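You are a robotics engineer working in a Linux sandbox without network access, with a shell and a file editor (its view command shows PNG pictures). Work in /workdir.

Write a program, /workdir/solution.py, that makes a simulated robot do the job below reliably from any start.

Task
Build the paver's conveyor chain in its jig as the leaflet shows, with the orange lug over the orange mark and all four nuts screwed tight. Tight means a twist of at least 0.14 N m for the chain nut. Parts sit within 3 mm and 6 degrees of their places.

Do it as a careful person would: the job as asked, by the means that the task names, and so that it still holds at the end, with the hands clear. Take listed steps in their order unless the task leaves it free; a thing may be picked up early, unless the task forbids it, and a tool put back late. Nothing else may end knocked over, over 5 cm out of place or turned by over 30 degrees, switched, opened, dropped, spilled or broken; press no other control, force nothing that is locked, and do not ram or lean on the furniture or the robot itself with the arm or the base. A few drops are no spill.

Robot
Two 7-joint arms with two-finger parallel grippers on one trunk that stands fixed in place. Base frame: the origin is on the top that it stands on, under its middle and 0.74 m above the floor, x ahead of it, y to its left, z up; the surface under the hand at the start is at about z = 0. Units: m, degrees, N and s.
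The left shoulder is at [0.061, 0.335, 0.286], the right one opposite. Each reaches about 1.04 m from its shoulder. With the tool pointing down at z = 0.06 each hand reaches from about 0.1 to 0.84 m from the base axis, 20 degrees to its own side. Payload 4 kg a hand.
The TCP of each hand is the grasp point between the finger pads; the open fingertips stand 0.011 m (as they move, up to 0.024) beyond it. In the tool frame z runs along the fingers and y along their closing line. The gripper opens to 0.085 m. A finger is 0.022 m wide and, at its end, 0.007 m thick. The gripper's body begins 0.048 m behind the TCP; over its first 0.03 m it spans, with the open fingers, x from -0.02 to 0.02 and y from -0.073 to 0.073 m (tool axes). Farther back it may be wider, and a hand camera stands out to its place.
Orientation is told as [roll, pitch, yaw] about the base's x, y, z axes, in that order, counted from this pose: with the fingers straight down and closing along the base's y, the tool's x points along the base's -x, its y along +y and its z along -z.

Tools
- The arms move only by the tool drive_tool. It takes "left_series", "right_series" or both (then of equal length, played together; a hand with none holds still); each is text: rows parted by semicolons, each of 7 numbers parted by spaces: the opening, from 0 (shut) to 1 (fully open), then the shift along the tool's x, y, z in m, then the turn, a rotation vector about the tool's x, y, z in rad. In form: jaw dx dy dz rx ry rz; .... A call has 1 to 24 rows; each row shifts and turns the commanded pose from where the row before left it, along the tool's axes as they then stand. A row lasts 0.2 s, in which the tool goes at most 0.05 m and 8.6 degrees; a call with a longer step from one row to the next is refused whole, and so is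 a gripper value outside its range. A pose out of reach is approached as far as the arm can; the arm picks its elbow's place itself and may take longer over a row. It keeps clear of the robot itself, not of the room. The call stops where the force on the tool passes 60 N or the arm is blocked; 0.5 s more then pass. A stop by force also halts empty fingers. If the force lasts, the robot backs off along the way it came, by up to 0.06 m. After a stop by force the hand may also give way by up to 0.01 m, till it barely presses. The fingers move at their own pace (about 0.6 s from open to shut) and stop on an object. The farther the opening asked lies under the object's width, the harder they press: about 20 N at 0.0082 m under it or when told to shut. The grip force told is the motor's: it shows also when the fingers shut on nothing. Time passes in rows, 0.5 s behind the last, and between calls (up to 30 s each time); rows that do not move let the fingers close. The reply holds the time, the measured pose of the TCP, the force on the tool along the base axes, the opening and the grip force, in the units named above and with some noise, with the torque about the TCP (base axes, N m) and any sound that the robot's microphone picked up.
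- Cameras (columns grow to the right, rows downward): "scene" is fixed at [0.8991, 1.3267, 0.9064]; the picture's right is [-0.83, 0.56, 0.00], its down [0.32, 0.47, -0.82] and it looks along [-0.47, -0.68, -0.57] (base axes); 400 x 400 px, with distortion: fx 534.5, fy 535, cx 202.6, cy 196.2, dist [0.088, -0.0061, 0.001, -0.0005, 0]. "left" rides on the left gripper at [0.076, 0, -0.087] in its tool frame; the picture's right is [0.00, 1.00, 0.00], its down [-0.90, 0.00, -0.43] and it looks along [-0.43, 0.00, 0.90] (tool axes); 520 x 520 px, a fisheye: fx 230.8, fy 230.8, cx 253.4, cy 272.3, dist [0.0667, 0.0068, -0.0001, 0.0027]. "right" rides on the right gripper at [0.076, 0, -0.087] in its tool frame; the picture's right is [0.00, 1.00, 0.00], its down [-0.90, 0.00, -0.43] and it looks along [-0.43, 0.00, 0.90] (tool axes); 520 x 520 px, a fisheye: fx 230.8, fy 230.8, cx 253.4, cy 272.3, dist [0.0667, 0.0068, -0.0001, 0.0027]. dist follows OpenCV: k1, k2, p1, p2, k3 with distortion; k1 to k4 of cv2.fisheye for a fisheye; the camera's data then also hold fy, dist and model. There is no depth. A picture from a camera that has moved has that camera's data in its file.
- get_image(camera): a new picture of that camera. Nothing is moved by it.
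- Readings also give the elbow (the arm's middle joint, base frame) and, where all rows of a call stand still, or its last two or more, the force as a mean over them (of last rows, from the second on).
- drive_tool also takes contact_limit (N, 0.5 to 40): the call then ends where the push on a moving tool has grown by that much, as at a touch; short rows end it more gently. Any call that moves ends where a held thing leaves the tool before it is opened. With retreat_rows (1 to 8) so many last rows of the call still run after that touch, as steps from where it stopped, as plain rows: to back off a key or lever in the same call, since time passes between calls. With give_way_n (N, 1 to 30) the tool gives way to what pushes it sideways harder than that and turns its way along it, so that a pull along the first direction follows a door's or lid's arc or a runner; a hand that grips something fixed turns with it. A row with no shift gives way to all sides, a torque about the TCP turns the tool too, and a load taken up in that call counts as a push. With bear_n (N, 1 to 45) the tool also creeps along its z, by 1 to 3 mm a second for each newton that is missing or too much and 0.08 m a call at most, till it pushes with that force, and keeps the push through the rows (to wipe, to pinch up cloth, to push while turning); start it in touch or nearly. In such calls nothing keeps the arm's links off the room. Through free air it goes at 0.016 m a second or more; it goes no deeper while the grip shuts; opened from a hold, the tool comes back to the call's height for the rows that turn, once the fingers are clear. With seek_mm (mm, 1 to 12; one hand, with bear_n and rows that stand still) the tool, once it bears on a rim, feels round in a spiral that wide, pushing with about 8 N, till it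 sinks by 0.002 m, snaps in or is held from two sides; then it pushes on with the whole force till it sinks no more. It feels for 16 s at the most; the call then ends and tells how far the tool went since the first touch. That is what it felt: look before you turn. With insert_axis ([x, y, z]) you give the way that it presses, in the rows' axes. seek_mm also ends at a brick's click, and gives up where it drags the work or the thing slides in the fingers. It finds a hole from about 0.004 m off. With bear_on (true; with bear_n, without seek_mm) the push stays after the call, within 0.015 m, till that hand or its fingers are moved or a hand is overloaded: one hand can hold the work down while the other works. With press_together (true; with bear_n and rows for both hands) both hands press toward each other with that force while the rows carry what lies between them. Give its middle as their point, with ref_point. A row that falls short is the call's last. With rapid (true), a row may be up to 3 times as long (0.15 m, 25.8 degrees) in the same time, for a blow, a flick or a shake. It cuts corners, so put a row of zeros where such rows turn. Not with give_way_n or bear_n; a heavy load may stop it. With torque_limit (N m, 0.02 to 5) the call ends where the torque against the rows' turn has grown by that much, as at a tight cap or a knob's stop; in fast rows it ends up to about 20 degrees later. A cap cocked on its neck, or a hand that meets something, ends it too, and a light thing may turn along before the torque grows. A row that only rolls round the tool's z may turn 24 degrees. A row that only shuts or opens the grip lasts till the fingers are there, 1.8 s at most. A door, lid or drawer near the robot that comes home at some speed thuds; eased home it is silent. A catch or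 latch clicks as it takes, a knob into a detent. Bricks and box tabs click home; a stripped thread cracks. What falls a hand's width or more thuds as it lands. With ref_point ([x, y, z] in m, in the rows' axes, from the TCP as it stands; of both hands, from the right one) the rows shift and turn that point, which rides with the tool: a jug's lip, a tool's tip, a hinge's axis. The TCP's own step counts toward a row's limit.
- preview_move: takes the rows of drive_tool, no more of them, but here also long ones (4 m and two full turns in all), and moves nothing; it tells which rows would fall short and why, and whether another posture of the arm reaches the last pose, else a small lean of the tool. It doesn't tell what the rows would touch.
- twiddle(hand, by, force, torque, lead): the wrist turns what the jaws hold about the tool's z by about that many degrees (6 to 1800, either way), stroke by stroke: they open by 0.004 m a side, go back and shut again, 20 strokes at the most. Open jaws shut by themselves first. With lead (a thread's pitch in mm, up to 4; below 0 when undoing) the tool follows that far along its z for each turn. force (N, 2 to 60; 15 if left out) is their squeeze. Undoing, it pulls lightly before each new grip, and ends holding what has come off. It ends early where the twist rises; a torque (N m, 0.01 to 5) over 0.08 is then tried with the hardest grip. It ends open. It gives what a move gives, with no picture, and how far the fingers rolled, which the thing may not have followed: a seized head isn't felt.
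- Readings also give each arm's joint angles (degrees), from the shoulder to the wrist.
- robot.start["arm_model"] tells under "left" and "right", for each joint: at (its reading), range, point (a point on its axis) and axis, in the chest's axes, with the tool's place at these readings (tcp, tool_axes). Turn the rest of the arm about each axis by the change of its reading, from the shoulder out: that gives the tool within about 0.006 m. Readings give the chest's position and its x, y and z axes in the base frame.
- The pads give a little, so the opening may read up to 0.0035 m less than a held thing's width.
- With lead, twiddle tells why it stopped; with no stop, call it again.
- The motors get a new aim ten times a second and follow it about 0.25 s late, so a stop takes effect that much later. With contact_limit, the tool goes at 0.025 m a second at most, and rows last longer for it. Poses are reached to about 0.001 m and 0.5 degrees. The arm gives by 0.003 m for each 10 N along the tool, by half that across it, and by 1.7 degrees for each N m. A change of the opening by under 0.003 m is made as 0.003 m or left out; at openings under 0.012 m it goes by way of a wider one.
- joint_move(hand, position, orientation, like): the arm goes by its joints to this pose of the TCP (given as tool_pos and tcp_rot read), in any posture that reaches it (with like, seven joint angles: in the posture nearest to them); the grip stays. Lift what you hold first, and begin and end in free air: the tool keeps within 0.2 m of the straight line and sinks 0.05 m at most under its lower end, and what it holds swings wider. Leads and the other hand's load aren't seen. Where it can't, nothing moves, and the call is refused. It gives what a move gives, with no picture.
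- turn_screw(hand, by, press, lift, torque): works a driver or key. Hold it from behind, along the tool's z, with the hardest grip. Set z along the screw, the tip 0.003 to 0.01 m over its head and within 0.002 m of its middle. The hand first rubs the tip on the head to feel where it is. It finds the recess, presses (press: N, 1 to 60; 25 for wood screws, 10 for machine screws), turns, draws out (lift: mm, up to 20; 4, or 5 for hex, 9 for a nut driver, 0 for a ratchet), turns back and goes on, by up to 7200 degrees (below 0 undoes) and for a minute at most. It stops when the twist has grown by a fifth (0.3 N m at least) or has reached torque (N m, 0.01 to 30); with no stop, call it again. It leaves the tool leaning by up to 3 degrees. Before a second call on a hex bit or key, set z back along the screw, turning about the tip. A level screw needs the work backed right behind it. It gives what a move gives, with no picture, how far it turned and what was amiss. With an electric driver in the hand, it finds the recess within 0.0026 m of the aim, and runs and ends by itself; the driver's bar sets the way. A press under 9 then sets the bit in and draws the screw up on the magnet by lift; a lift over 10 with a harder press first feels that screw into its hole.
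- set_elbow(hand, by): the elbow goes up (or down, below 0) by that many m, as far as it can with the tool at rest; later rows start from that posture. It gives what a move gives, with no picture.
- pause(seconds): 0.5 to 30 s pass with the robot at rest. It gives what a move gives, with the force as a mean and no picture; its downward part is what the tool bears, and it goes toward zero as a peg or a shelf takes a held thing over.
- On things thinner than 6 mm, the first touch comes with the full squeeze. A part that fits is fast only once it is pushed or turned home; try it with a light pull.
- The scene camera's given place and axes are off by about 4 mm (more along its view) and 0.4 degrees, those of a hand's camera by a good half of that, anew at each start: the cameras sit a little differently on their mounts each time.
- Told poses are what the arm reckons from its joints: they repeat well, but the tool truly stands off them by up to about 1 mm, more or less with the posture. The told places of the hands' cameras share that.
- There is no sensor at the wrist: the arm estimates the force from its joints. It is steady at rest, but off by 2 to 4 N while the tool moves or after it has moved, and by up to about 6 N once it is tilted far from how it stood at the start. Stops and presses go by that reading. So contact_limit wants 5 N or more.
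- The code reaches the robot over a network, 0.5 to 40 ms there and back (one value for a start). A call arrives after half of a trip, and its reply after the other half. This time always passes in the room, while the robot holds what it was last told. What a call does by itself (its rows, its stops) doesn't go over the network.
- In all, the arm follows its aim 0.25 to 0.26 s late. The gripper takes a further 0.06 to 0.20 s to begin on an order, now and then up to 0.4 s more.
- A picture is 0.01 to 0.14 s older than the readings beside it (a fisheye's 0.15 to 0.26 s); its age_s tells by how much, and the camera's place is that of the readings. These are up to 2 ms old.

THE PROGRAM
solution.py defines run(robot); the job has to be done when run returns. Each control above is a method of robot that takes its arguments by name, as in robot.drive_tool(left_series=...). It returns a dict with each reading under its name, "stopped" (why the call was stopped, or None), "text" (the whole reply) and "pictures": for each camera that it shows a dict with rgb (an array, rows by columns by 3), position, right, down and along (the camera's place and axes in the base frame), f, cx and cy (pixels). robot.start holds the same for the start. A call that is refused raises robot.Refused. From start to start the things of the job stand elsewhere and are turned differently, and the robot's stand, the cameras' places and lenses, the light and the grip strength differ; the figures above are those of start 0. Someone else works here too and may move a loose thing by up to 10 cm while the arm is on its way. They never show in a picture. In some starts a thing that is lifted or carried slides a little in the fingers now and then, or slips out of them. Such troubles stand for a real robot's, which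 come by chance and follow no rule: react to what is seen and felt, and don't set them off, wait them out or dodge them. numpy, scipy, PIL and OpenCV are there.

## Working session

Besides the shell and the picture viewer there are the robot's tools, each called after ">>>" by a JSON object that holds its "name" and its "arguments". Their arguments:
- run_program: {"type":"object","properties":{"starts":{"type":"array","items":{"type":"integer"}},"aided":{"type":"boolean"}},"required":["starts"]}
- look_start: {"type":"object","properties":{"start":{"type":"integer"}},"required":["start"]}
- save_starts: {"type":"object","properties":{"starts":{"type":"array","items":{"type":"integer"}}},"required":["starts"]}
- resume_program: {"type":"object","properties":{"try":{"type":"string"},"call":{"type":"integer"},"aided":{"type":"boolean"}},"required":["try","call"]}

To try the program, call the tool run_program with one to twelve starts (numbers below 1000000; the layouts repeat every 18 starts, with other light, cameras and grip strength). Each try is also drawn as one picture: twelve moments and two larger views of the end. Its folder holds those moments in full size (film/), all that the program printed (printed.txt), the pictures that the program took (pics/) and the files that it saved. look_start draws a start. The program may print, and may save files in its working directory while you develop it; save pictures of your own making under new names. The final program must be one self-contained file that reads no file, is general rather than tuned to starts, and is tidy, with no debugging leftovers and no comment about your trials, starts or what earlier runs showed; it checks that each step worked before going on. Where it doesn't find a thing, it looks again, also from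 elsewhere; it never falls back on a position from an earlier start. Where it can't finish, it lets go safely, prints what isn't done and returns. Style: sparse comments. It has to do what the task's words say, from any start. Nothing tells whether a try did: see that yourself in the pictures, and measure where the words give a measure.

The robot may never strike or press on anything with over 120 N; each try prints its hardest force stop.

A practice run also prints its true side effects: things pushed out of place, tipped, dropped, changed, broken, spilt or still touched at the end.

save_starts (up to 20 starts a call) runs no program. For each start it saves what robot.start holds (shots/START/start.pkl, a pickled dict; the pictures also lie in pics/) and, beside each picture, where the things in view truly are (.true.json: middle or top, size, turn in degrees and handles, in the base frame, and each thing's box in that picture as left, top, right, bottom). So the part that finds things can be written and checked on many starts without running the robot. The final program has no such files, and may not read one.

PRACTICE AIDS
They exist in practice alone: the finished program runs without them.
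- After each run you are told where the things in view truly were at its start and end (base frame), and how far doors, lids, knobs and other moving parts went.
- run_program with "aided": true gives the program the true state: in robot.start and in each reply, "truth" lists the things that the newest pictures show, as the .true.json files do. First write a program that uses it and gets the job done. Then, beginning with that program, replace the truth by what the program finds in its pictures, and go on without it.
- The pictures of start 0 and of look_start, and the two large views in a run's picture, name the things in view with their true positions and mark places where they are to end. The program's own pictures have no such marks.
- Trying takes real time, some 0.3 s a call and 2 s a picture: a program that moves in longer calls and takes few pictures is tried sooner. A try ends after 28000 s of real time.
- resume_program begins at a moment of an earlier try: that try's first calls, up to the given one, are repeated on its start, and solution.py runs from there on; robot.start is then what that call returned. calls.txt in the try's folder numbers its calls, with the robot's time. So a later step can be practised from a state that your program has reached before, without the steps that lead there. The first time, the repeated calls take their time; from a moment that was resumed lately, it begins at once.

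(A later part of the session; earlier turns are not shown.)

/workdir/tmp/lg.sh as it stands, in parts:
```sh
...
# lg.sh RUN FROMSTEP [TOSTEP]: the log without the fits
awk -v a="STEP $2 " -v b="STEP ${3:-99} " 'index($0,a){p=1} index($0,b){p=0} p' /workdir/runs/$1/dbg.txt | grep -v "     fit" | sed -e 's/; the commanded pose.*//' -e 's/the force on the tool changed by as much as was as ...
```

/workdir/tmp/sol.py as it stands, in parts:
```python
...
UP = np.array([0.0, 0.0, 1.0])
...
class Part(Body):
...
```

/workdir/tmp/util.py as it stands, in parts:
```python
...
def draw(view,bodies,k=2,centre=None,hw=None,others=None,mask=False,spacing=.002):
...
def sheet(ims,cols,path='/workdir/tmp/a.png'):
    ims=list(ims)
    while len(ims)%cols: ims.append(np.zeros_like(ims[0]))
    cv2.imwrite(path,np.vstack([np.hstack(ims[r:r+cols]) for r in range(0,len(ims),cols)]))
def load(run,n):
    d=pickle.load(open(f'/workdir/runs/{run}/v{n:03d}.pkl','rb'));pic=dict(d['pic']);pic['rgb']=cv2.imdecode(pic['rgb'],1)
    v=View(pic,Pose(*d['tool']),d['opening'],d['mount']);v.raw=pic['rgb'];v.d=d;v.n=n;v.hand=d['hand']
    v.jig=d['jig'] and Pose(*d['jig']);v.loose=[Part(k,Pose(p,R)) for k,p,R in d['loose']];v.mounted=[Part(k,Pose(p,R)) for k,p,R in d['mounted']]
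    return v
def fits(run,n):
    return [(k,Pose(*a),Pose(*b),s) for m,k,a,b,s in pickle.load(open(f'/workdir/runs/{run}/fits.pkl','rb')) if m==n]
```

>>> {"name": "run_program", "arguments": {"starts": [52,53,54,55,56,57,58,59,60,61,62,63]}}

```text
start 52: the program ran to its end; ended at 1405 s after 524 calls; force stops 0; side effects: none; picture: runs/018_start52/film.png
truly, at the start (base frame, m): pin link middle [0.637, 0.368, 0.032], turned 1.0 degrees; pin link middle [0.512, 0.544, 0.032], turned -51.0 degrees; bushed link middle [0.342, 0.482, 0.019], turned -118.0 degrees; inner side bar middle [0.235, 0.307, 0.016], turned -48.0 degrees; bushed link middle [0.313, 0.362, 0.019], turned 137.0 degrees; inner side bar middle [0.202, 0.241, 0.016], turned -45.0 degrees; bushed link middle [0.471, 0.442, 0.019], turned 152.0 degrees; inner side bar middle [0.138, 0.177, 0.016], turned -46.0 degrees; chain roller middle [0.173, -0.028, 0.013], turned 22.0 degrees; chain roller middle [0.053, -0.119, 0.013], turned -117.0 degrees; chain roller middle [0.394, 0.087, 0.013], turned -80.0 degrees; chain roller middle [0.121, 0.018, 0.013], turned 16.0 degrees; chain roller middle [0.3, 0.02, 0.013], turned -127.0 degrees; chain roller middle [0.212, -0.153, 0.013], turned -40.0 degrees; outer side bar middle [0.088, 0.144, 0.016], turned -43.0 degrees; slat lug bar middle [0.037, 0.093, 0.016], turned -45.0 degrees
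truly, at the end (base frame, m): pin link middle [0.305, 0.17, 0.042], turned -136.0 degrees; pin link middle [0.395, 0.26, 0.042], turned -136.0 degrees; bushed link middle [0.35, 0.215, 0.035], turned -135.0 degrees; inner side bar middle [0.35, 0.215, 0.05], turned 45.0 degrees; bushed link middle [0.26, 0.126, 0.035], turned 45.0 degrees; inner side bar middle [0.44, 0.305, 0.05], turned 45.0 degrees; bushed link middle [0.44, 0.305, 0.035], turned -134.0 degrees; inner side bar middle [0.26, 0.126, 0.05], turned -135.0 degrees; chain roller middle [0.283, 0.148, 0.035], turned -8.0 degrees; chain roller middle [0.237, 0.103, 0.035], turned -88.0 degrees; chain roller middle [0.328, 0.192, 0.035], turned -36.0 degrees; chain roller middle [0.372, 0.238, 0.035], turned 81.0 degrees; outer side bar middle [0.304, 0.17, 0.057], turned 44.0 degrees; slat lug bar middle [0.387, 0.268, 0.057], turned -136.0 degrees; chain nut middle [0.417, 0.282, 0.065], turned 2.0 degrees; chain nut middle [0.282, 0.148, 0.065], turned -30.0 degrees
The chain is built and its nuts are tight.

start 53: the program ran to its end; ended at 1633 s after 698 calls; force stops 0; side effects: none; picture: runs/018_start53/film.png
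truly, at the start (base frame, m): pin link middle [0.462, 0.44, 0.032], turned -173.0 degrees; pin link middle [0.684, 0.449, 0.032], turned -60.0 degrees; bushed link middle [0.26, 0.479, 0.019], turned 130.0 degrees; inner side bar middle [0.231, 0.288, 0.016], turned -45.0 degrees; bushed link middle [0.333, 0.379, 0.019], turned -157.0 degrees; inner side bar middle [0.185, 0.241, 0.016], turned -45.0 degrees; bushed link middle [0.187, 0.41, 0.019], turned 17.0 degrees; inner side bar middle [0.138, 0.194, 0.016], turned -45.0 degrees; chain roller middle [0.206, -0.083, 0.013], turned -21.0 degrees; chain roller middle [0.141, -0.028, 0.013], turned 148.0 degrees; chain roller middle [0.355, -0.098, 0.013], turned -16.0 degrees; chain roller middle [0.127, -0.145, 0.013], turned -174.0 degrees; chain roller middle [0.46, 0.167, 0.013], turned -46.0 degrees; chain roller middle [0.01, 0.232, 0.013], turned -119.0 degrees; outer side bar middle [0.091, 0.148, 0.016], turned -45.0 degrees; slat lug bar middle [0.037, 0.093, 0.016], turned -45.0 degrees
truly, at the end (base frame, m): pin link middle [0.305, 0.171, 0.042], turned 45.0 degrees; pin link middle [0.395, 0.261, 0.042], turned -135.0 degrees; bushed link middle [0.439, 0.305, 0.035], turned -135.0 degrees; inner side bar middle [0.44, 0.305, 0.05], turned 45.0 degrees; bushed link middle [0.35, 0.215, 0.035], turned -135.0 degrees; inner side bar middle [0.261, 0.126, 0.05], turned 45.0 degrees; bushed link middle [0.26, 0.126, 0.035], turned -135.0 degrees; inner side bar middle [0.35, 0.216, 0.05], turned 45.0 degrees; chain roller middle [0.462, 0.328, 0.035], turned 86.0 degrees; chain roller middle [0.327, 0.193, 0.035], turned -112.0 degrees; chain roller middle [0.283, 0.148, 0.035], turned 94.0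 degrees; chain roller middle [0.372, 0.238, 0.035], turned 16.0 degrees; chain roller middle [0.238, 0.104, 0.035], turned 89.0 degrees; outer side bar middle [0.305, 0.171, 0.057], turned -135.0 degrees; slat lug bar middle [0.387, 0.268, 0.057], turned -135.0 degrees; chain nut middle [0.283, 0.149, 0.065], turned -148.0 degrees
Trying again: the roller is not in the fingers.
Trying again: lifting the roller was stopped (stopped in row 3 (left hand): the held thing left the tool; the commanded pose is now the measured one).
Trying again: the left arm was stopped on its way: stopped in row 17 (left hand): the held thing left the tool; the commanded pose is now the measured one.
Trying again: lifting the roller was stopped (stopped in row 3 (left hand): the held thing left the tool; the commanded pose is now the measured one).
Trying again: the left arm was stopped on its way: stopped in row 12 (left hand): the held thing left the tool; the commanded pose is now the measured one.
Trying again: lifting the lug bar was stopped (stopped in row 3 (left hand): the held thing left the tool; the commanded pose is now the measured one).
Trying again: the left arm was stopped on its way: stopped in row 4 (left hand): the held thing left the tool; the commanded pose is now the measured one.
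The chain is built and its nuts are tight.

start 54: the program ran to its end; ended at 1434 s after 559 calls; force stops 0; side effects: none; picture: runs/018_start54/film.png
truly, at the start (base frame, m): pin link middle [0.56, 0.402, 0.032], turned 119.0 degrees; pin link middle [0.615, 0.535, 0.032], turned -86.0 degrees; bushed link middle [0.369, 0.089, 0.019], turned 22.0 degrees; inner side bar middle [0.251, 0.291, 0.016], turned -42.0 degrees; bushed link middle [0.27, 0.552, 0.019], turned 42.0 degrees; inner side bar middle [0.184, 0.241, 0.016], turned -45.0 degrees; bushed link middle [0.332, 0.413, 0.019], turned 152.0 degrees; inner side bar middle [0.138, 0.195, 0.016], turned -45.0 degrees; chain roller middle [0.001, 0.213, 0.013], turned 45.0 degrees; chain roller middle [0.129, 0.001, 0.013], turned 19.0 degrees; chain roller middle [0.298, 0.021, 0.013], turned -134.0 degrees; chain roller middle [0.2, -0.187, 0.013], turned 131.0 degrees; chain roller middle [0.201, -0.078, 0.013], turned -173.0 degrees; chain roller middle [0.175, 0.037, 0.013], turned -49.0 degrees; outer side bar middle [0.091, 0.148, 0.016], turned -45.0 degrees; slat lug bar middle [0.037, 0.093, 0.016], turned -45.0 degrees
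truly, at the end (base frame, m): pin link middle [0.305, 0.171, 0.042], turned 45.0 degrees; pin link middle [0.395, 0.261, 0.042], turned -136.0 degrees; bushed link middle [0.26, 0.126, 0.035], turned 44.0 degrees; inner side bar middle [0.44, 0.305, 0.05], turned 45.0 degrees; bushed link middle [0.35, 0.216, 0.035], turned 45.0 degrees; inner side bar middle [0.26, 0.126, 0.05], turned 44.0 degrees; bushed link middle [0.44, 0.305, 0.035], turned -135.0 degrees; inner side bar middle [0.35, 0.215, 0.05], turned 45.0 degrees; chain roller middle [0.238, 0.104, 0.035], turned -32.0 degrees; chain roller middle [0.283, 0.148, 0.035], turned 93.0 degrees; chain roller middle [0.418, 0.282, 0.035], turned -33.0 degrees; chain roller middle [0.463, 0.328, 0.035], turned -114.0 degrees; chain roller middle [0.373, 0.238, 0.035], turned -51.0 degrees; chain roller middle [0.328, 0.193, 0.035], turned 101.0 degrees; outer side bar middle [0.305, 0.171, 0.057], turned -135.0 degrees; slat lug bar middle [0.387, 0.269, 0.057], turned -136.0 degrees
The chain is built and its nuts are tight.

start 55: the program ran to its end; ended at 1482 s after 583 calls; force stops 0; side effects: none; picture: runs/018_start55/film.png
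truly, at the start (base frame, m): pin link middle [0.558, 0.299, 0.032], turned -122.0 degrees; pin link middle [0.497, 0.478, 0.032], turned 52.0 degrees; bushed link middle [0.401, 0.518, 0.019], turned 12.0 degrees; inner side bar middle [0.231, 0.288, 0.016], turned -45.0 degrees; bushed link middle [0.327, 0.425, 0.019], turned -61.0 degrees; inner side bar middle [0.185, 0.241, 0.016], turned -45.0 degrees; bushed link middle [0.669, 0.507, 0.019], turned -8.0 degrees; inner side bar middle [0.138, 0.194, 0.016], turned -45.0 degrees; chain roller middle [0.139, 0.065, 0.013], turned -64.0 degrees; chain roller middle [0.129, -0.03, 0.013], turned -55.0 degrees; chain roller middle [0.281, -0.196, 0.013], turned 84.0 degrees; chain roller middle [0.292, 0.02, 0.013], turned 77.0 degrees; chain roller middle [0.153, -0.131, 0.013], turned 99.0 degrees; chain roller middle [0.234, -0.105, 0.013], turned 134.0 degrees; outer side bar middle [0.091, 0.148, 0.016], turned -45.0 degrees; slat lug bar middle [0.037, 0.093, 0.016], turned -45.0 degrees
truly, at the end (base frame, m): pin link middle [0.395, 0.261, 0.042], turned -135.0 degrees; pin link middle [0.305, 0.17, 0.042], turned 45.0 degrees; bushed link middle [0.35, 0.215, 0.035], turned 45.0 degrees; inner side bar middle [0.44, 0.305, 0.05], turned 45.0 degrees; bushed link middle [0.26, 0.126, 0.035], turned -135.0 degrees; inner side bar middle [0.26, 0.126, 0.05], turned 45.0 degrees; bushed link middle [0.44, 0.305, 0.035], turned 45.0 degrees; inner side bar middle [0.35, 0.215, 0.05], turned 45.0 degrees; chain roller middle [0.283, 0.148, 0.035], turned 70.0 degrees; chain roller middle [0.237, 0.103, 0.035], turned -132.0 degrees; chain roller middle [0.328, 0.193, 0.035], turned -172.0 degrees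; chain roller middle [0.418, 0.282, 0.035], turned -179.0 degrees; chain roller middle [0.462, 0.328, 0.035], turned -143.0 degrees; chain roller middle [0.373, 0.238, 0.035], turned -108.0 degrees; outer side bar middle [0.305, 0.17, 0.057], turned -135.0 degrees; slat lug bar middle [0.387, 0.268, 0.057], turned -136.0 degrees
Trying again: the roller is not in the fingers.
Trying again: the nut does not go on.
The chain is built and its nuts are tight.

start 56: the program ran to its end; ended at 1619 s after 664 calls; force stops 0; side effects: none; picture: runs/018_start56/film.png
truly, at the start (base frame, m): pin link middle [0.356, 0.557, 0.032], turned -127.0 degrees; pin link middle [0.338, 0.364, 0.032], turned 14.0 degrees; bushed link middle [0.233, 0.432, 0.019], turned 57.0 degrees; inner side bar middle [0.231, 0.288, 0.016], turned -45.0 degrees; bushed link middle [0.606, 0.498, 0.019], turned 136.0 degrees; inner side bar middle [0.184, 0.241, 0.016], turned -45.0 degrees; bushed link middle [0.466, 0.179, 0.019], turned 43.0 degrees; inner side bar middle [0.131, 0.187, 0.016], turned -44.0 degrees; chain roller middle [0.11, 0.027, 0.013], turned -119.0 degrees; chain roller middle [0.327, 0.045, 0.013], turned -11.0 degrees; chain roller middle [0.19, -0.032, 0.013], turned -124.0 degrees; chain roller middle [0.397, 0.127, 0.013], turned 41.0 degrees; chain roller middle [0.076, -0.089, 0.013], turned -55.0 degrees; chain roller middle [0.365, -0.077, 0.013], turned 138.0 degrees; outer side bar middle [0.091, 0.148, 0.016], turned -45.0 degrees; slat lug bar middle [0.037, 0.093, 0.016], turned -45.0 degrees
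truly, at the end (base frame, m): pin link middle [0.394, 0.26, 0.042], turned -136.0 degrees; pin link middle [0.304, 0.171, 0.042], turned 46.0 degrees; bushed link middle [0.26, 0.126, 0.035], turned -135.0 degrees; inner side bar middle [0.44, 0.305, 0.05], turned 45.0 degrees; bushed link middle [0.349, 0.216, 0.035], turned -135.0 degrees; inner side bar middle [0.349, 0.216, 0.05], turned 45.0 degrees; bushed link middle [0.44, 0.305, 0.035], turned 45.0 degrees; inner side bar middle [0.26, 0.126, 0.05], turned -135.0 degrees; chain roller middle [0.237, 0.103, 0.035], turned 122.0 degrees; chain roller middle [0.418, 0.282, 0.035], turned 77.0 degrees; chain roller middle [0.372, 0.239, 0.035], turned 11.0 degrees; chain roller middle [0.462, 0.327, 0.035], turned 114.0 degrees; chain roller middle [0.327, 0.194, 0.035], turned 50.0 degrees; chain roller middle [0.283, 0.148, 0.035], turned -74.0 degrees; outer side bar middle [0.305, 0.17, 0.057], turned -135.0 degrees; slat lug bar middle [0.387, 0.268, 0.057], turned -136.0 degrees
Trying again: the left arm was stopped on its way: stopped in row 8 (left hand): the held thing left the tool; the commanded pose is now the measured one.
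Trying again: lifting the roller was stopped (stopped in row 3 (left hand): the held thing left the tool; the commanded pose is now the measured one).
Trying again: the left arm was stopped on its way: stopped in row 11 (left hand): the held thing left the tool; the commanded pose is now the measured one.
Trying again: something is in the way of the lug bar.
Trying again: lifting the lug bar was stopped (stopped in row 3 (left hand): the held thing left the tool; the commanded pose is now the measured one).
The chain is built and its nuts are tight.

start 57: the program ran to its end; ended at 1368 s after 528 calls; force stops 0; side effects: none; picture: runs/018_start57/film.png
truly, at the start (base frame, m): pin link middle [0.413, 0.624, 0.032], turned 74.0 degrees; pin link middle [0.721, 0.364, 0.032], turned 74.0 degrees; bushed link middle [0.286, 0.383, 0.019], turned -65.0 degrees; inner side bar middle [0.231, 0.288, 0.016], turned -45.0 degrees; bushed link middle [0.566, 0.486, 0.019], turned -114.0 degrees; inner side bar middle [0.197, 0.237, 0.016], turned -46.0 degrees; bushed link middle [0.286, 0.525, 0.019], turned 131.0 degrees; inner side bar middle [0.122, 0.193, 0.016], turned -45.0 degrees; chain roller middle [0.328, 0.052, 0.013], turned -73.0 degrees; chain roller middle [0.273, -0.02, 0.013], turned 22.0 degrees; chain roller middle [0.47, 0.228, 0.013], turned 132.0 degrees; chain roller middle [0.116, -0.038, 0.013], turned -130.0 degrees; chain roller middle [0.249, -0.104, 0.013], turned -95.0 degrees; chain roller middle [0.095, 0.021, 0.013], turned -111.0 degrees; outer side bar middle [0.095, 0.136, 0.016], turned -47.0 degrees; slat lug bar middle [0.037, 0.093, 0.016], turned -45.0 degrees
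truly, at the end (base frame, m): pin link middle [0.304, 0.171, 0.042], turned 45.0 degrees; pin link middle [0.394, 0.26, 0.042], turned 44.0 degrees; bushed link middle [0.26, 0.126, 0.035], turned -135.0 degrees; inner side bar middle [0.44, 0.305, 0.05], turned 45.0 degrees; bushed link middle [0.35, 0.216, 0.035], turned -135.0 degrees; inner side bar middle [0.35, 0.216, 0.05], turned 45.0 degrees; bushed link middle [0.44, 0.305, 0.035], turned -135.0 degrees; inner side bar middle [0.26, 0.126, 0.05], turned 45.0 degrees; chain roller middle [0.462, 0.328, 0.035], turned 17.0 degrees; chain roller middle [0.418, 0.282, 0.035], turned 128.0 degrees; chain roller middle [0.328, 0.194, 0.035], turned -139.0 degrees; chain roller middle [0.282, 0.148, 0.035], turned -44.0 degrees; chain roller middle [0.373, 0.238, 0.035], turned 10.0 degrees; chain roller middle [0.238, 0.103, 0.035], turned 129.0 degrees; outer side bar middle [0.304, 0.17, 0.057], turned -135.0 degrees; slat lug bar middle [0.387, 0.268, 0.057], turned -136.0 degrees
The chain is built and its nuts are tight.

start 58: the program ran to its end; ended at 3422 s after 2470 calls; force stops 0; side effects: none; picture: runs/018_start58/film.png
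truly, at the start (base frame, m): pin link middle [0.51, 0.259, 0.032], turned -139.0 degrees; pin link middle [0.528, 0.531, 0.032], turned 107.0 degrees; bushed link middle [0.261, 0.417, 0.019], turned -45.0 degrees; inner side bar middle [0.231, 0.288, 0.016], turned -45.0 degrees; bushed link middle [0.386, 0.446, 0.019], turned -39.0 degrees; inner side bar middle [0.184, 0.241, 0.016], turned -45.0 degrees; bushed link middle [0.358, 0.559, 0.019], turned -138.0 degrees; inner side bar middle [0.138, 0.195, 0.016], turned -45.0 degrees; chain roller middle [0.146, 0.064, 0.013], turned -170.0 degrees; chain roller middle [0.18, -0.194, 0.013], turned 123.0 degrees; chain roller middle [0.314, -0.061, 0.013], turned -15.0 degrees; chain roller middle [0.183, -0.022, 0.013], turned 42.0 degrees; chain roller middle [0.14, -0.083, 0.013], turned -44.0 degrees; chain roller middle [0.316, 0.047, 0.013], turned 180.0 degrees; outer side bar middle [0.091, 0.148, 0.016], turned -45.0 degrees; slat lug bar middle [0.037, 0.093, 0.016], turned -45.0 degrees
truly, at the end (base frame, m): pin link middle [0.306, 0.171, 0.042], turned -135.0 degrees; pin link middle [0.395, 0.261, 0.042], turned 45.0 degrees; bushed link middle [0.261, 0.126, 0.035], turned -135.0 degrees; inner side bar middle [0.441, 0.306, 0.05], turned 46.0 degrees; bushed link middle [0.44, 0.306, 0.035], turned 46.0 degrees; inner side bar middle [0.289, 0.115, 0.044], turned -81.0 degrees; bushed link middle [0.351, 0.216, 0.035], turned -134.0 degrees; inner side bar middle [0.351, 0.215, 0.05], turned 46.0 degrees; chain roller middle [0.329, 0.193, 0.035], turned -36.0 degrees; chain roller middle [0.418, 0.283, 0.035], turned -117.0 degrees; chain roller middle [0.235, 0.097, 0.059], turned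 -27.0 degrees; chain roller middle [0.463, 0.329, 0.035], turned 158.0 degrees; chain roller middle [0.373, 0.238, 0.035], turned 74.0 degrees; chain roller middle [0.283, 0.149, 0.035], turned -57.0 degrees; outer side bar middle [0.306, 0.171, 0.062], turned 45.0 degrees; slat lug bar middle [0.037, 0.093, 0.016], turned -45.0 degrees
inner bar does not go on.
Trying again: the inner bar is not in the fingers.
Trying again: the inner bar does not go on.
Trying again: the inner bar does not go on.
Trying again: the inner bar does not go on.
Trying again: the inner bar does not go on.
Trying again: the inner bar does not go on.
Trying again: the inner bar is not seen in its place.
Trying again: the inner bar does not go on.
Trying again: the inner bar does not go on.
Trying again: the inner bar does not go on.
Trying again: the inner bar does not go on.
Trying again: the inner bar does not go on.
Trying again: the inner bar does not go on.
Trying again: the inner bar does not go on.
Trying again: the inner bar does not go on.
Trying again: the inner bar does not go on.
Trying again: the inner bar does not go on.
Trying again: the inner bar does not go on.
Trying again: the inner bar does not go on.
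Trying again: the inner bar does not go on.
Trying again: the inner bar does not go on.
Trying again: the inner bar does not go on.
Trying again: the inner bar does not go on.
Trying again: the inner bar does not go on.
Trying again: the inner bar does not go on.
Trying again: the inner bar does not go on.
Trying again: the inner bar does not go on.
Trying again: the inner bar does not go on.
Trying again: the inner bar does not go on.
Trying again: the outer bar is not seen in its place.
Trying again: the outer bar is not seen in its place.
Trying again: the outer bar is not seen in its place.
Trying again: the outer bar is not seen in its place.
Trying again: the outer bar is not seen in its place.
Trying again: the outer bar is not seen in its place.
Trying again: the outer bar is not seen in its place.
Trying again: the outer bar is not seen in its place.
Trying again: the outer bar is not seen in its place.
Trying again: the outer bar is not seen in its place.
Trying again: the outer bar is not seen in its place.
Trying again: the outer bar is not seen in its place.
Trying again: the outer bar is not seen in its place.
Trying again: the outer bar is not seen in its place.
Trying again: the outer bar is not seen in its place.
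Trying again: the outer bar is not seen in its place.
Trying again: the outer bar is not seen in its place.
Trying again: the outer bar is not seen in its place.
Trying again: the outer bar is not seen in its place.
Trying again: the outer bar is not seen in its place.
Not done: the outer bar would not go on. Still to be fitted: outer bar, lug bar, nut, nut, nut, nut.

start 59: the program ran to its end; ended at 802 s after 515 calls; force stops 0; side effects: none; picture: runs/018_start59/film.png
truly, at the start (base frame, m): pin link middle [0.295, 0.349, 0.032], turned -61.0 degrees; pin link middle [0.572, 0.463, 0.032], turned 120.0 degrees; bushed link middle [0.426, 0.495, 0.019], turned 53.0 degrees; inner side bar middle [0.231, 0.288, 0.016], turned -45.0 degrees; bushed link middle [0.299, 0.49, 0.019], turned 14.0 degrees; inner side bar middle [0.187, 0.244, 0.016], turned -44.0 degrees; bushed link middle [0.408, 0.661, 0.019], turned 60.0 degrees; inner side bar middle [0.138, 0.195, 0.016], turned -45.0 degrees; chain roller middle [0.262, -0.084, 0.013], turned 6.0 degrees; chain roller middle [0.257, 0.012, 0.013], turned 113.0 degrees; chain roller middle [0.166, -0.074, 0.013], turned 75.0 degrees; chain roller middle [0.321, -0.132, 0.013], turned 3.0 degrees; chain roller middle [0.158, 0.041, 0.013], turned -112.0 degrees; chain roller middle [0.029, 0.235, 0.013], turned -21.0 degrees; outer side bar middle [0.091, 0.148, 0.016], turned -45.0 degrees; slat lug bar middle [0.037, 0.093, 0.016], turned -45.0 degrees
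truly, at the end (base frame, m): pin link middle [0.306, 0.171, 0.042], turned -135.0 degrees; pin link middle [0.396, 0.261, 0.042], turned 45.0 degrees; bushed link middle [0.261, 0.126, 0.035], turned -136.0 degrees; inner side bar middle [0.44, 0.305, 0.05], turned 46.0 degrees; bushed link middle [0.44, 0.306, 0.035], turned 46.0 degrees; inner side bar middle [0.351, 0.215, 0.05], turned 45.0 degrees; bushed link middle [0.351, 0.216, 0.035], turned 45.0 degrees; inner side bar middle [0.281, 0.149, 0.077], turned 23.0 degrees; chain roller middle [0.374, 0.239, 0.035], turned 113.0 degrees; chain roller middle [0.417, 0.283, 0.035], turned -141.0 degrees; chain roller middle [0.462, 0.329, 0.035], turned -163.0 degrees; chain roller middle [0.284, 0.148, 0.035], turned 126.0 degrees; chain roller middle [0.329, 0.193, 0.035], turned 7.0 degrees; chain roller middle [0.238, 0.104, 0.035], turned -37.0 degrees; outer side bar middle [0.091, 0.148, 0.016], turned -45.0 degrees; slat lug bar middle [0.037, 0.093, 0.016], turned -45.0 degrees
Trying again: lifting the roller was stopped (it fell short).
Trying again: lifting the inner bar was stopped (stopped in row 3 (left hand): the held thing left the tool; the commanded pose is now the measured one).
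Trying again: the left arm was stopped on its way: stopped in row 12 (left hand): the held thing left the tool; the commanded pose is now the measured one.
Trying again: there is no way to the inner bar.
Trying again: there is no way to the inner bar.
Trying again: there is no way to the inner bar.
Trying again: there is no way to the inner bar.
Trying again: there is no way to the inner bar.
Trying again: there is no way to the inner bar.
Trying again: there is no way to the inner bar.
Trying again: there is no way to the inner bar.
Trying again: there is no way to the inner bar.
Trying again: there is no way to the inner bar.
Trying again: there is no way to the inner bar.
Trying again: there is no way to the inner bar.
Trying again: there is no way to the inner bar.
Trying again: there is no way to the inner bar.
Trying again: there is no way to the inner bar.
Trying again: there is no way to the inner bar.
Trying again: there is no way to the inner bar.
Trying again: there is no way to the inner bar.
Trying again: there is no way to the inner bar.
Trying again: there is no way to the inner bar.
Trying again: there is no way to the inner bar.
Trying again: there is no way to the inner bar.
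Trying again: there is no way to the inner bar.
Trying again: there is no way to the inner bar.
Trying again: there is no way to the inner bar.
Trying again: there is no way to the inner bar.
Trying again: there is no way to the inner bar.
Trying again: there is no way to the inner bar.
Trying again: there is no way to the inner bar.
Trying again: there is no way to the inner bar.
Trying again: there is no way to the inner bar.
Trying again: there is no way to the inner bar.
Trying again: there is no way to the inner bar.
Trying again: there is no way to the inner bar.
Trying again: there is no way to the inner bar.
Trying again: there is no way to the inner bar.
Trying again: there is no way to the inner bar.
Trying again: there is no way to the inner bar.
Not done: the inner bar would not go on. Still to be fitted: inner bar, outer bar, lug bar, nut, nut, nut, nut.

start 60: the program ran to its end; ended at 1473 s after 546 calls; force stops 0; side effects: none; picture: runs/018_start60/film.png
truly, at the start (base frame, m): pin link middle [0.471, 0.487, 0.032], turned 124.0 degrees; pin link middle [0.572, 0.548, 0.032], turned 179.0 degrees; bushed link middle [0.34, 0.422, 0.019], turned 19.0 degrees; inner side bar middle [0.231, 0.288, 0.016], turned -45.0 degrees; bushed link middle [0.207, 0.443, 0.019], turned -144.0 degrees; inner side bar middle [0.194, 0.233, 0.016], turned -46.0 degrees; bushed link middle [0.378, 0.581, 0.019], turned -77.0 degrees; inner side bar middle [0.138, 0.195, 0.016], turned -45.0 degrees; chain roller middle [0.429, 0.171, 0.013], turned 155.0 degrees; chain roller middle [0.3, 0.021, 0.013], turned -12.0 degrees; chain roller middle [0.22, -0.142, 0.013], turned -131.0 degrees; chain roller middle [-0.069, 0.152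, 0.013], turned 119.0 degrees; chain roller middle [0.186, 0.01, 0.013], turned -13.0 degrees; chain roller middle [0.402, 0.12, 0.013], turned -134.0 degrees; outer side bar middle [0.091, 0.148, 0.016], turned -45.0 degrees; slat lug bar middle [0.037, 0.093, 0.016], turned -45.0 degrees
truly, at the end (base frame, m): pin link middle [0.395, 0.261, 0.042], turned 44.0 degrees; pin link middle [0.305, 0.171, 0.042], turned 45.0 degrees; bushed link middle [0.35, 0.216, 0.035], turned 45.0 degrees; inner side bar middle [0.44, 0.305, 0.05], turned 45.0 degrees; bushed link middle [0.26, 0.126, 0.035], turned 44.0 degrees; inner side bar middle [0.35, 0.216, 0.05], turned 45.0 degrees; bushed link middle [0.44, 0.305, 0.035], turned -135.0 degrees; inner side bar middle [0.26, 0.126, 0.05], turned 44.0 degrees; chain roller middle [0.283, 0.149, 0.035], turned -134.0 degrees; chain roller middle [0.372, 0.239, 0.035], turned 76.0 degrees; chain roller middle [0.462, 0.328, 0.035], turned -13.0 degrees; chain roller middle [0.237, 0.104, 0.035], turned 28.0 degrees; chain roller middle [0.418, 0.282, 0.035], turned 106.0 degrees; chain roller middle [0.327, 0.194, 0.035], turned -16.0 degrees; outer side bar middle [0.305, 0.171, 0.057], turned -135.0 degrees; slat lug bar middle [0.387, 0.268, 0.057], turned -136.0 degrees
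Trying again: there is no way to the roller.
Trying again: there is no way to the roller.
The chain is built and its nuts are tight.

start 61: the program ran to its end; ended at 1371 s after 534 calls; force stops 0; side effects: none; picture: runs/018_start61/film.png
truly, at the start (base frame, m): pin link middle [0.364, 0.583, 0.032], turned 71.0 degrees; pin link middle [0.616, 0.519, 0.032], turned -33.0 degrees; bushed link middle [0.252, 0.401, 0.019], turned 117.0 degrees; inner side bar middle [0.246, 0.301, 0.016], turned -46.0 degrees; bushed link middle [0.379, 0.437, 0.019], turned -41.0 degrees; inner side bar middle [0.184, 0.241, 0.016], turned -45.0 degrees; bushed link middle [0.569, 0.372, 0.019], turned -53.0 degrees; inner side bar middle [0.138, 0.195, 0.016], turned -45.0 degrees; chain roller middle [0.344, 0.311, 0.013], turned -80.0 degrees; chain roller middle [0.028, -0.084, 0.013], turned 53.0 degrees; chain roller middle [0.318, 0.071, 0.013], turned -16.0 degrees; chain roller middle [0.314, -0.114, 0.013], turned 12.0 degrees; chain roller middle [0.243, -0.02, 0.013], turned -127.0 degrees; chain roller middle [0.389, 0.127, 0.013], turned -93.0 degrees; outer side bar middle [0.091, 0.148, 0.016], turned -45.0 degrees; slat lug bar middle [0.037, 0.093, 0.016], turned -45.0 degrees
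truly, at the end (base frame, m): pin link middle [0.305, 0.171, 0.042], turned 44.0 degrees; pin link middle [0.395, 0.261, 0.042], turned -135.0 degrees; bushed link middle [0.26, 0.126, 0.035], turned 45.0 degrees; inner side bar middle [0.44, 0.305, 0.05], turned 45.0 degrees; bushed link middle [0.44, 0.306, 0.035], turned 45.0 degrees; inner side bar middle [0.26, 0.127, 0.05], turned 45.0 degrees; bushed link middle [0.35, 0.216, 0.035], turned 45.0 degrees; inner side bar middle [0.351, 0.216, 0.05], turned 45.0 degrees; chain roller middle [0.462, 0.328, 0.035], turned 12.0 degrees; chain roller middle [0.237, 0.104, 0.035], turned 23.0 degrees; chain roller middle [0.373, 0.239, 0.035], turned 72.0 degrees; chain roller middle [0.328, 0.193, 0.035], turned 116.0 degrees; chain roller middle [0.417, 0.283, 0.035], turned -22.0 degrees; chain roller middle [0.282, 0.149, 0.035], turned -20.0 degrees; outer side bar middle [0.305, 0.171, 0.057], turned -136.0 degrees; slat lug bar middle [0.387, 0.269, 0.057], turned -135.0 degrees
Trying again: the pin link has moved.
The chain is built and its nuts are tight.

start 62: the program ran to its end; ended at 1432 s after 546 calls; force stops 0; side effects: none; picture: runs/018_start62/film.png
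truly, at the start (base frame, m): pin link middle [0.568, 0.323, 0.032], turned -128.0 degrees; pin link middle [0.526, 0.504, 0.032], turned -54.0 degrees; bushed link middle [0.422, 0.609, 0.019], turned -78.0 degrees; inner side bar middle [0.231, 0.288, 0.016], turned -45.0 degrees; bushed link middle [0.317, 0.348, 0.019], turned 46.0 degrees; inner side bar middle [0.175, 0.234, 0.016], turned -45.0 degrees; bushed link middle [0.244, 0.513, 0.019], turned 42.0 degrees; inner side bar middle [0.138, 0.194, 0.016], turned -45.0 degrees; chain roller middle [0.152, 0.356, 0.013], turned 96.0 degrees; chain roller middle [0.292, 0.002, 0.013], turned -106.0 degrees; chain roller middle [0.169, -0.083, 0.013], turned 112.0 degrees; chain roller middle [0.167, 0.024, 0.013], turned 110.0 degrees; chain roller middle [0.375, -0.127, 0.013], turned -138.0 degrees; chain roller middle [0.093, -0.009, 0.013], turned 47.0 degrees; outer side bar middle [0.108, 0.148, 0.016], turned -44.0 degrees; slat lug bar middle [0.037, 0.093, 0.016], turned -45.0 degrees
truly, at the end (base frame, m): pin link middle [0.306, 0.171, 0.042], turned -135.0 degrees; pin link middle [0.395, 0.261, 0.042], turned -135.0 degrees; bushed link middle [0.35, 0.216, 0.035], turned -134.0 degrees; inner side bar middle [0.44, 0.306, 0.05], turned 45.0 degrees; bushed link middle [0.261, 0.126, 0.035], turned -135.0 degrees; inner side bar middle [0.35, 0.216, 0.05], turned 46.0 degrees; bushed link middle [0.44, 0.306, 0.035], turned 45.0 degrees; inner side bar middle [0.261, 0.126, 0.05], turned 45.0 degrees; chain roller middle [0.283, 0.149, 0.035], turned 171.0 degrees; chain roller middle [0.372, 0.239, 0.035], turned -1.0 degrees; chain roller middle [0.462, 0.328, 0.035], turned -132.0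 degrees; chain roller middle [0.417, 0.284, 0.035], turned -130.0 degrees; chain roller middle [0.328, 0.194, 0.035], turned -6.0 degrees; chain roller middle [0.238, 0.104, 0.035], turned 91.0 degrees; outer side bar middle [0.306, 0.171, 0.057], turned -135.0 degrees; slat lug bar middle [0.387, 0.269, 0.057], turned -135.0 degrees
Trying again: something is in the way of the roller.
Trying again: something is in the way of the roller.
The chain is built and its nuts are tight.

start 63: the program ran to its end; ended at 2060 s after 1434 calls; force stops 0; side effects: none; picture: runs/018_start63/film.png
truly, at the start (base frame, m): pin link middle [0.359, 0.593, 0.032], turned -148.0 degrees; pin link middle [0.629, 0.584, 0.032], turned 69.0 degrees; bushed link middle [0.29, 0.414, 0.019], turned -109.0 degrees; inner side bar middle [0.219, 0.292, 0.016], turned -46.0 degrees; bushed link middle [0.71, 0.397, 0.019], turned 83.0 degrees; inner side bar middle [0.184, 0.241, 0.016], turned -45.0 degrees; bushed link middle [0.408, 0.455, 0.019], turned -36.0 degrees; inner side bar middle [0.138, 0.195, 0.016], turned -45.0 degrees; chain roller middle [0.184, 0.452, 0.013], turned 154.0 degrees; chain roller middle [0.18, 0.009, 0.013], turned 175.0 degrees; chain roller middle [0.166, -0.085, 0.013], turned -18.0 degrees; chain roller middle [0.08, -0.097, 0.013], turned -1.0 degrees; chain roller middle [0.283, -0.049, 0.013], turned 168.0 degrees; chain roller middle [0.355, -0.18, 0.013], turned 125.0 degrees; outer side bar middle [0.094, 0.152, 0.016], turned -44.0 degrees; slat lug bar middle [0.037, 0.093, 0.016], turned -45.0 degrees
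truly, at the end (base frame, m): pin link middle [0.305, 0.17, 0.042], turned 45.0 degrees; pin link middle [0.396, 0.261, 0.042], turned 45.0 degrees; bushed link middle [0.26, 0.125, 0.035], turned 44.0 degrees; inner side bar middle [0.165, -0.064, 0.003], turned 89.0 degrees; bushed link middle [0.44, 0.306, 0.035], turned 45.0 degrees; inner side bar middle [0.35, 0.215, 0.05], turned 45.0 degrees; bushed link middle [0.35, 0.216, 0.035], turned 45.0 degrees; inner side bar middle [0.44, 0.306, 0.05], turned 45.0 degrees; chain roller middle [0.234, 0.097, 0.059], turned -2.0 degrees; chain roller middle [0.373, 0.238, 0.035], turned -65.0 degrees; chain roller middle [0.463, 0.328, 0.035], turned 102.0 degrees; chain roller middle [0.328, 0.193, 0.035], turned 134.0 degrees; chain roller middle [0.418, 0.284, 0.035], turned -87.0 degrees; chain roller middle [0.283, 0.147, 0.035], turned -105.0 degrees; outer side bar middle [0.094, 0.152, 0.016], turned -44.0 degrees; slat lug bar middle [0.037, 0.093, 0.016], turned -45.0 degrees
Trying again: the left arm was stopped on its way: stopped in row 5 (left hand): the held thing left the tool; the commanded pose is now the measured one.
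Trying again: lifting the roller was stopped (stopped in row 3 (left hand): the held thing left the tool; the commanded pose is now the measured one).
Trying again: lifting the inner bar was stopped (stopped in row 3 (right hand): the held thing left the tool; the commanded pose is now the measured one).
Trying again: the inner bar does not go on.
Trying again: the inner bar does not go on.
Trying again: the inner bar does not go on.
Trying again: the inner bar does not go on.
Trying again: the inner bar does not go on.
Trying again: the inner bar does not go on.
Trying again: the inner bar does not go on.
Trying again: the inner bar does not go on.
Trying again: the inner bar does not go on.
Trying again: the inner bar does not go on.
Trying again: the inner bar is not seen in its place.
Trying again: lifting the inner bar was stopped (stopped in row 3 (right hand): the held thing left the tool; the commanded pose is now the measured one).
Trying again: the inner bar is not seen in its place.
Trying again: the inner bar does not go on.
Trying again: the inner bar does not go on.
Trying again: the inner bar does not go on.
Trying again: the inner bar does not go on.
Trying again: lifting the inner bar was stopped (stopped in row 2 (right hand): the held thing left the tool; the commanded pose is now the measured one).
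Trying again: the inner bar does not go on.
Trying again: the inner bar does not go on.
Trying again: the inner bar does not go on.
Trying again: the inner bar does not go on.
Trying again: lifting the inner bar was stopped (stopped in row 3 (right hand): the held thing left the tool; the commanded pose is now the measured one).
Not done: the inner bar would not go on. Still to be fitted: inner bar, outer bar, lug bar, nut, nut, nut, nut.
```

```bash
cd /workdir; for r in 58 63; do echo == $r; awk '/STEP 10 /{p=1} /STEP 11 /{p=0} p' runs/018_start$r/dbg.txt | sed -e 's/; the commanded.*//' -e 's/the force on the tool changed by as much as was asked/touch/' | grep -v "fit \(pin\|bushed\)" | awk '!(/fit roller/ && $0~/ 9[0-9]\.[0-9 ]*\] \[/ && $NF<0.7)' | cut -c1-165 | tail -32; done
```

```text
== 58
 436.3     jaws 0 w 31.9 27.9 F [1.7 1.3 2.1]
 437.6     drive 3 z 120.4 miss [-0.3   0.7   0.14] [ 0.16 -0.09 -0.02] F [-0.1  2.3  1.5] w 31.9 
 440.1   look 65 left [233.  155.2 120.1] w 31.9 call 322
 440.1      fit roller [233.92 156.9   89.8 ] [ 0.68 -1.56 -0.26] [ 0.07  1.11 -0.  ] 0.57
 440.1      fit roller [238.32 164.56  90.84] [-7.01 -1.4  -3.78] [ 0.12 23.72 -0.05] 0.76
 440.1      fit roller [237.06 162.36  90.58] [-3.46 -1.4  -5.26] [ 0.12 10.74 -0.01] 0.76
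 440.1      fit roller [235.7  160.    90.94] [ 0.69 -1.41 -5.99] [ 0.12 -3.22  0.01] 0.76
 440.1      fit roller [238.75 165.33  85.92] [-6.1  -1.4   0.99] [ 0.13 23.73 -0.03] 0.76
 440.1      fit roller [237.49 163.13  85.65] [-3.63 -1.41 -0.45] [ 0.12 10.77 -0.02] 0.76
 440.1      fit roller [236.13 160.76  86.01] [-0.68 -1.42 -1.32] [ 0.12 -3.2   0.02] 0.76
 440.1      fit roller [234.94 158.7   86.93] [-0.52 -1.29 -0.81] [ 0.01 -9.4   0.01] 0.56
 440.1      fit roller [233.41 156.03  89.09] [ 4.66 -1.4   1.  ] [  0.04 -16.63   0.  ] 0.35
 440.1      fit roller [232.15 153.83  88.82] [ 6.51 -1.41 -4.7 ] [ 0.13 10.76  0.  ] 0.76
 440.1      fit roller [230.79 151.47  89.18] [14.16 -1.23 -8.16] [0.08 0.13 0.01] 0.60
 440.1      fit roller [229.61 149.4   90.1 ] [13.17 -1.42 -0.69] [  0.11 -16.18   0.01] 0.76
 440.1      fit roller [233.84 156.79  84.17] [ 5.54 -1.39  5.69] [  0.04 -16.49  -0.01] 0.36
 440.1      fit roller [232.58 154.59  83.9 ] [-4.76  0.76 12.27] [ -0.02 -13.66   0.02] 0.18
 440.1      fit roller [231.22 152.23  84.26] [-16.65   0.94  14.1 ] [ 0.04  8.97 -0.01] 0.33
 440.1      fit roller [230.04 150.16  85.17] [10.75 -1.4   3.59] [  0.12 -16.2    0.  ] 0.76
 440.1    held [ 3.32 -1.41 -5.22] [0.12 3.92 0.  ]
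 440.1      fit jig [351.09 215.08   0.51] [-0.57 -0.92 -0.15] [-0.  0. -0.] 0.75
 440.1      fit roller [284.27 147.56  22.36] [ 0.16 -0.09 -0.  ] [ 0.  0. -0.] 0.82
 441.5     drive 2 z 120.3 miss [-0.49  0.34 -0.07] [-0.01  0.03  0.05] F [ 0.   1.5 -0.7] w 31.9 
 444.9     drive 9 z 57.1 miss [ 0.31 -0.66 17.49] [-0.09  0.08  0.05] F [-0.3  0.3  1.8] w 31.6 STOP stopped in row 7 (left hand): touch
 445.9     drive 1 z 57.1 miss [ 0.    0.1  16.39] [0. 0. 0.] F [-0.2  1.1  2.4] w 31.6 STOP stopped in row 1 (left hand): touch
 446.8     jaws 0.046 w 46.0 0.0 F [0.5 1.7 1.7]
 447.8     drive 2 z 113.0 miss [-0.2   0.3   1.39] [-0.14 -0.03 -0.02] F [0.4 1.  1.1] w 46.0 
 448.5   look 66 left [233.3  95.5 114. ] w 46.0 call 329
 448.5      fit jig [351.34 214.03   0.36] [-0.47 -0.03 -0.61] [ 0.    0.   -0.06] 0.73
 448.5      fit roller [283.71 147.24  21.75] [ 0.05 -0.03 -0.  ] [ 0.  0. -0.] 0.82
 448.5      fit best 1 roller [237.85 101.52  21.75] [-0.24 -0.38  0.  ] [0. 0. 0.] 0.47
 448.5      fit roller [238.06 101.12  21.75] [-1.01 -1.26  0.43] [ 0.18  4.68 -0.01] 0.53
== 63
 507.4      fit roller [184.63 450.47  -0.  ] [-0.21  0.11 -0.  ] [-0.   -0.    0.01] 0.78
 511.8     drive 5 z 30.8 miss [-0.72 -0.39  0.42] [-0.06 -0.2   0.07] F [ 0.1 -1.   0.1] w 46.4 
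 513.4     jaws 0 w 32.0 21.6 F [-0.3 -0.5 -1.5]
 514.5     drive 3 z 121.2 miss [-0.56  0.84  0.27] [ 0.01 -0.12  0.03] F [ 1.5 -2.5 -1.6] w 32.0 
 519.6   look 74 left [219.8 149.1 121. ] w 32.0 call 374
 519.6      fit roller [220.81 153.23  89.79] [-0.97 -0.88  0.19] [0.06 0.07 0.  ] 0.64
 519.6      fit roller [223.24 162.18  91.47] [-9.93 -0.85  1.28] [ 0.02 20.72 -0.05] 0.70
 519.6      fit roller [223.66 163.82  86.77] [-10.01  -0.89   6.65] [ 0.03 20.38 -0.01] 0.73
 519.6      fit roller [222.89 160.95  86.59] [-8.34 -0.89  4.13] [0.05 7.32 0.01] 0.74
 519.6      fit roller [222.07 157.91  87.16] [-12.02  -0.67   5.87] [ 0.05 -3.82  0.01] 0.56
 519.6      fit roller [221.36 155.28  88.36] [-19.48   0.85   4.59] [-0.01 -2.2   0.  ] 0.45
 519.6      fit roller [220.77 153.1   88.08] [ 0.69 -0.61 10.71] [  0.07 -26.13   0.07] 0.42
 519.6      fit roller [219.99 150.23  87.91] [ 2.83 -0.83  0.87] [0.06 7.94 0.03] 0.63
 519.6      fit roller [219.17 147.19  88.48] [ 5.45 -0.69 -0.27] [0.01 2.26 0.01] 0.60
 519.6      fit roller [218.47 144.56  89.67] [ 8.4  -0.72  0.76] [  0.01 -10.74   0.02] 0.60
 519.6      fit roller [221.2  154.74  83.38] [ 5.21 -0.77  6.3 ] [  0.07 -26.27   0.08] 0.42
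 519.6      fit roller [220.42 151.87  83.21] [ 1.92 -0.82  5.43] [ 0.05  8.15 -0.02] 0.65
 519.6      fit roller [219.6  148.83  83.77] [ 6.29 -0.73  2.92] [ 0.02 -3.2   0.  ] 0.84
 519.6      fit roller [218.89 146.2   84.97] [12.62 -0.24 -5.49] [-0.   13.33  0.01] 0.42
 519.6    held [ 2.23 -0.73 -4.3 ] [-0.08  3.7  -0.03]
 519.6      fit jig [350.76 214.9    0.55] [-0.   -0.72 -0.61] [-0.   -0.   -0.04] 0.69
 519.6      fit roller [284.71 147.41  21.93] [-0.    0.04 -0.  ] [-0.  0. -0.] 0.89
 521.0     drive 2 z 121.2 miss [-0.2  -0.15 -0.25] [0.34 0.11 0.14] F [ 0.8 -0.4 -0.9] w 32.0 
 524.4     drive 9 z 56.5 miss [-0.6  -0.35 20.47] [0.22 0.05 0.1 ] F [-1.7 -2.1 -1.2] w 31.6 STOP stopped in row 7 (left hand): touch
 525.7     drive 1 z 56.5 miss [ 0.    0.   15.57] [-0.1   0.03  0.  ] F [-0.4 -0.4 -0.2] w 31.6 STOP stopped in row 1 (left hand): touch
 526.6     jaws 0.046 w 46.0 0.1 F [-0.3 -0.4  1.1]
 527.5     drive 2 z 113.4 miss [ 0.2  -0.3  -0.06] [-0.12 -0.06 -0.04] F [ 0.6 -2.1 -0.3] w 46.0 
 528.2   look 75 left [235.3  92.8 113.1] w 46.0 call 381
 528.2      fit jig [351.27 214.39  -0.07] [-0.46  0.18 -0.28] [-0.  -0.   0.1] 0.68
 528.2      fit roller [284.4  147.07  21.66] [-0.02 -0.01  0.  ] [-0.  0. -0.] 0.48
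 528.2      fit best 1 roller [238.5  101.5   21.66] [-0.2   0.77 -0.  ] [-0. -0. -0.] 0.42
 528.2      fit roller [237.71 101.5   21.66] [ 0.47 -0.25 -0.57] [-0.57 -0.22 -0.06] 0.44
```

```bash
cd /workdir && cat src/[0-9]*.py > tmp/sol.py && cat > tmp/q.py <<'E'
from util import *
ims=[]
for run,n in(('018_start58',65),('018_start63',74)):
    v=load(run,n);F=[f for f in fits(run,n) if f[0]=='roller' and f[2].p[2]>.06]
    b=max(F,key=lambda f:f[3]);c=F[0][2].p+.012*UP
    ims+=[draw(v,[],4,c,45),draw(v,[Part('roller',F[0][2])],4,c,45),draw(v,[Part('roller',b[2])],4,c,45)]
    w=load(run,n+1);ims.append(draw(w,[],3,w.jig((-.16,0,.04)),60))
sheet(ims,4)
E
cd tmp && python q.py
```

```text
(no output)
```

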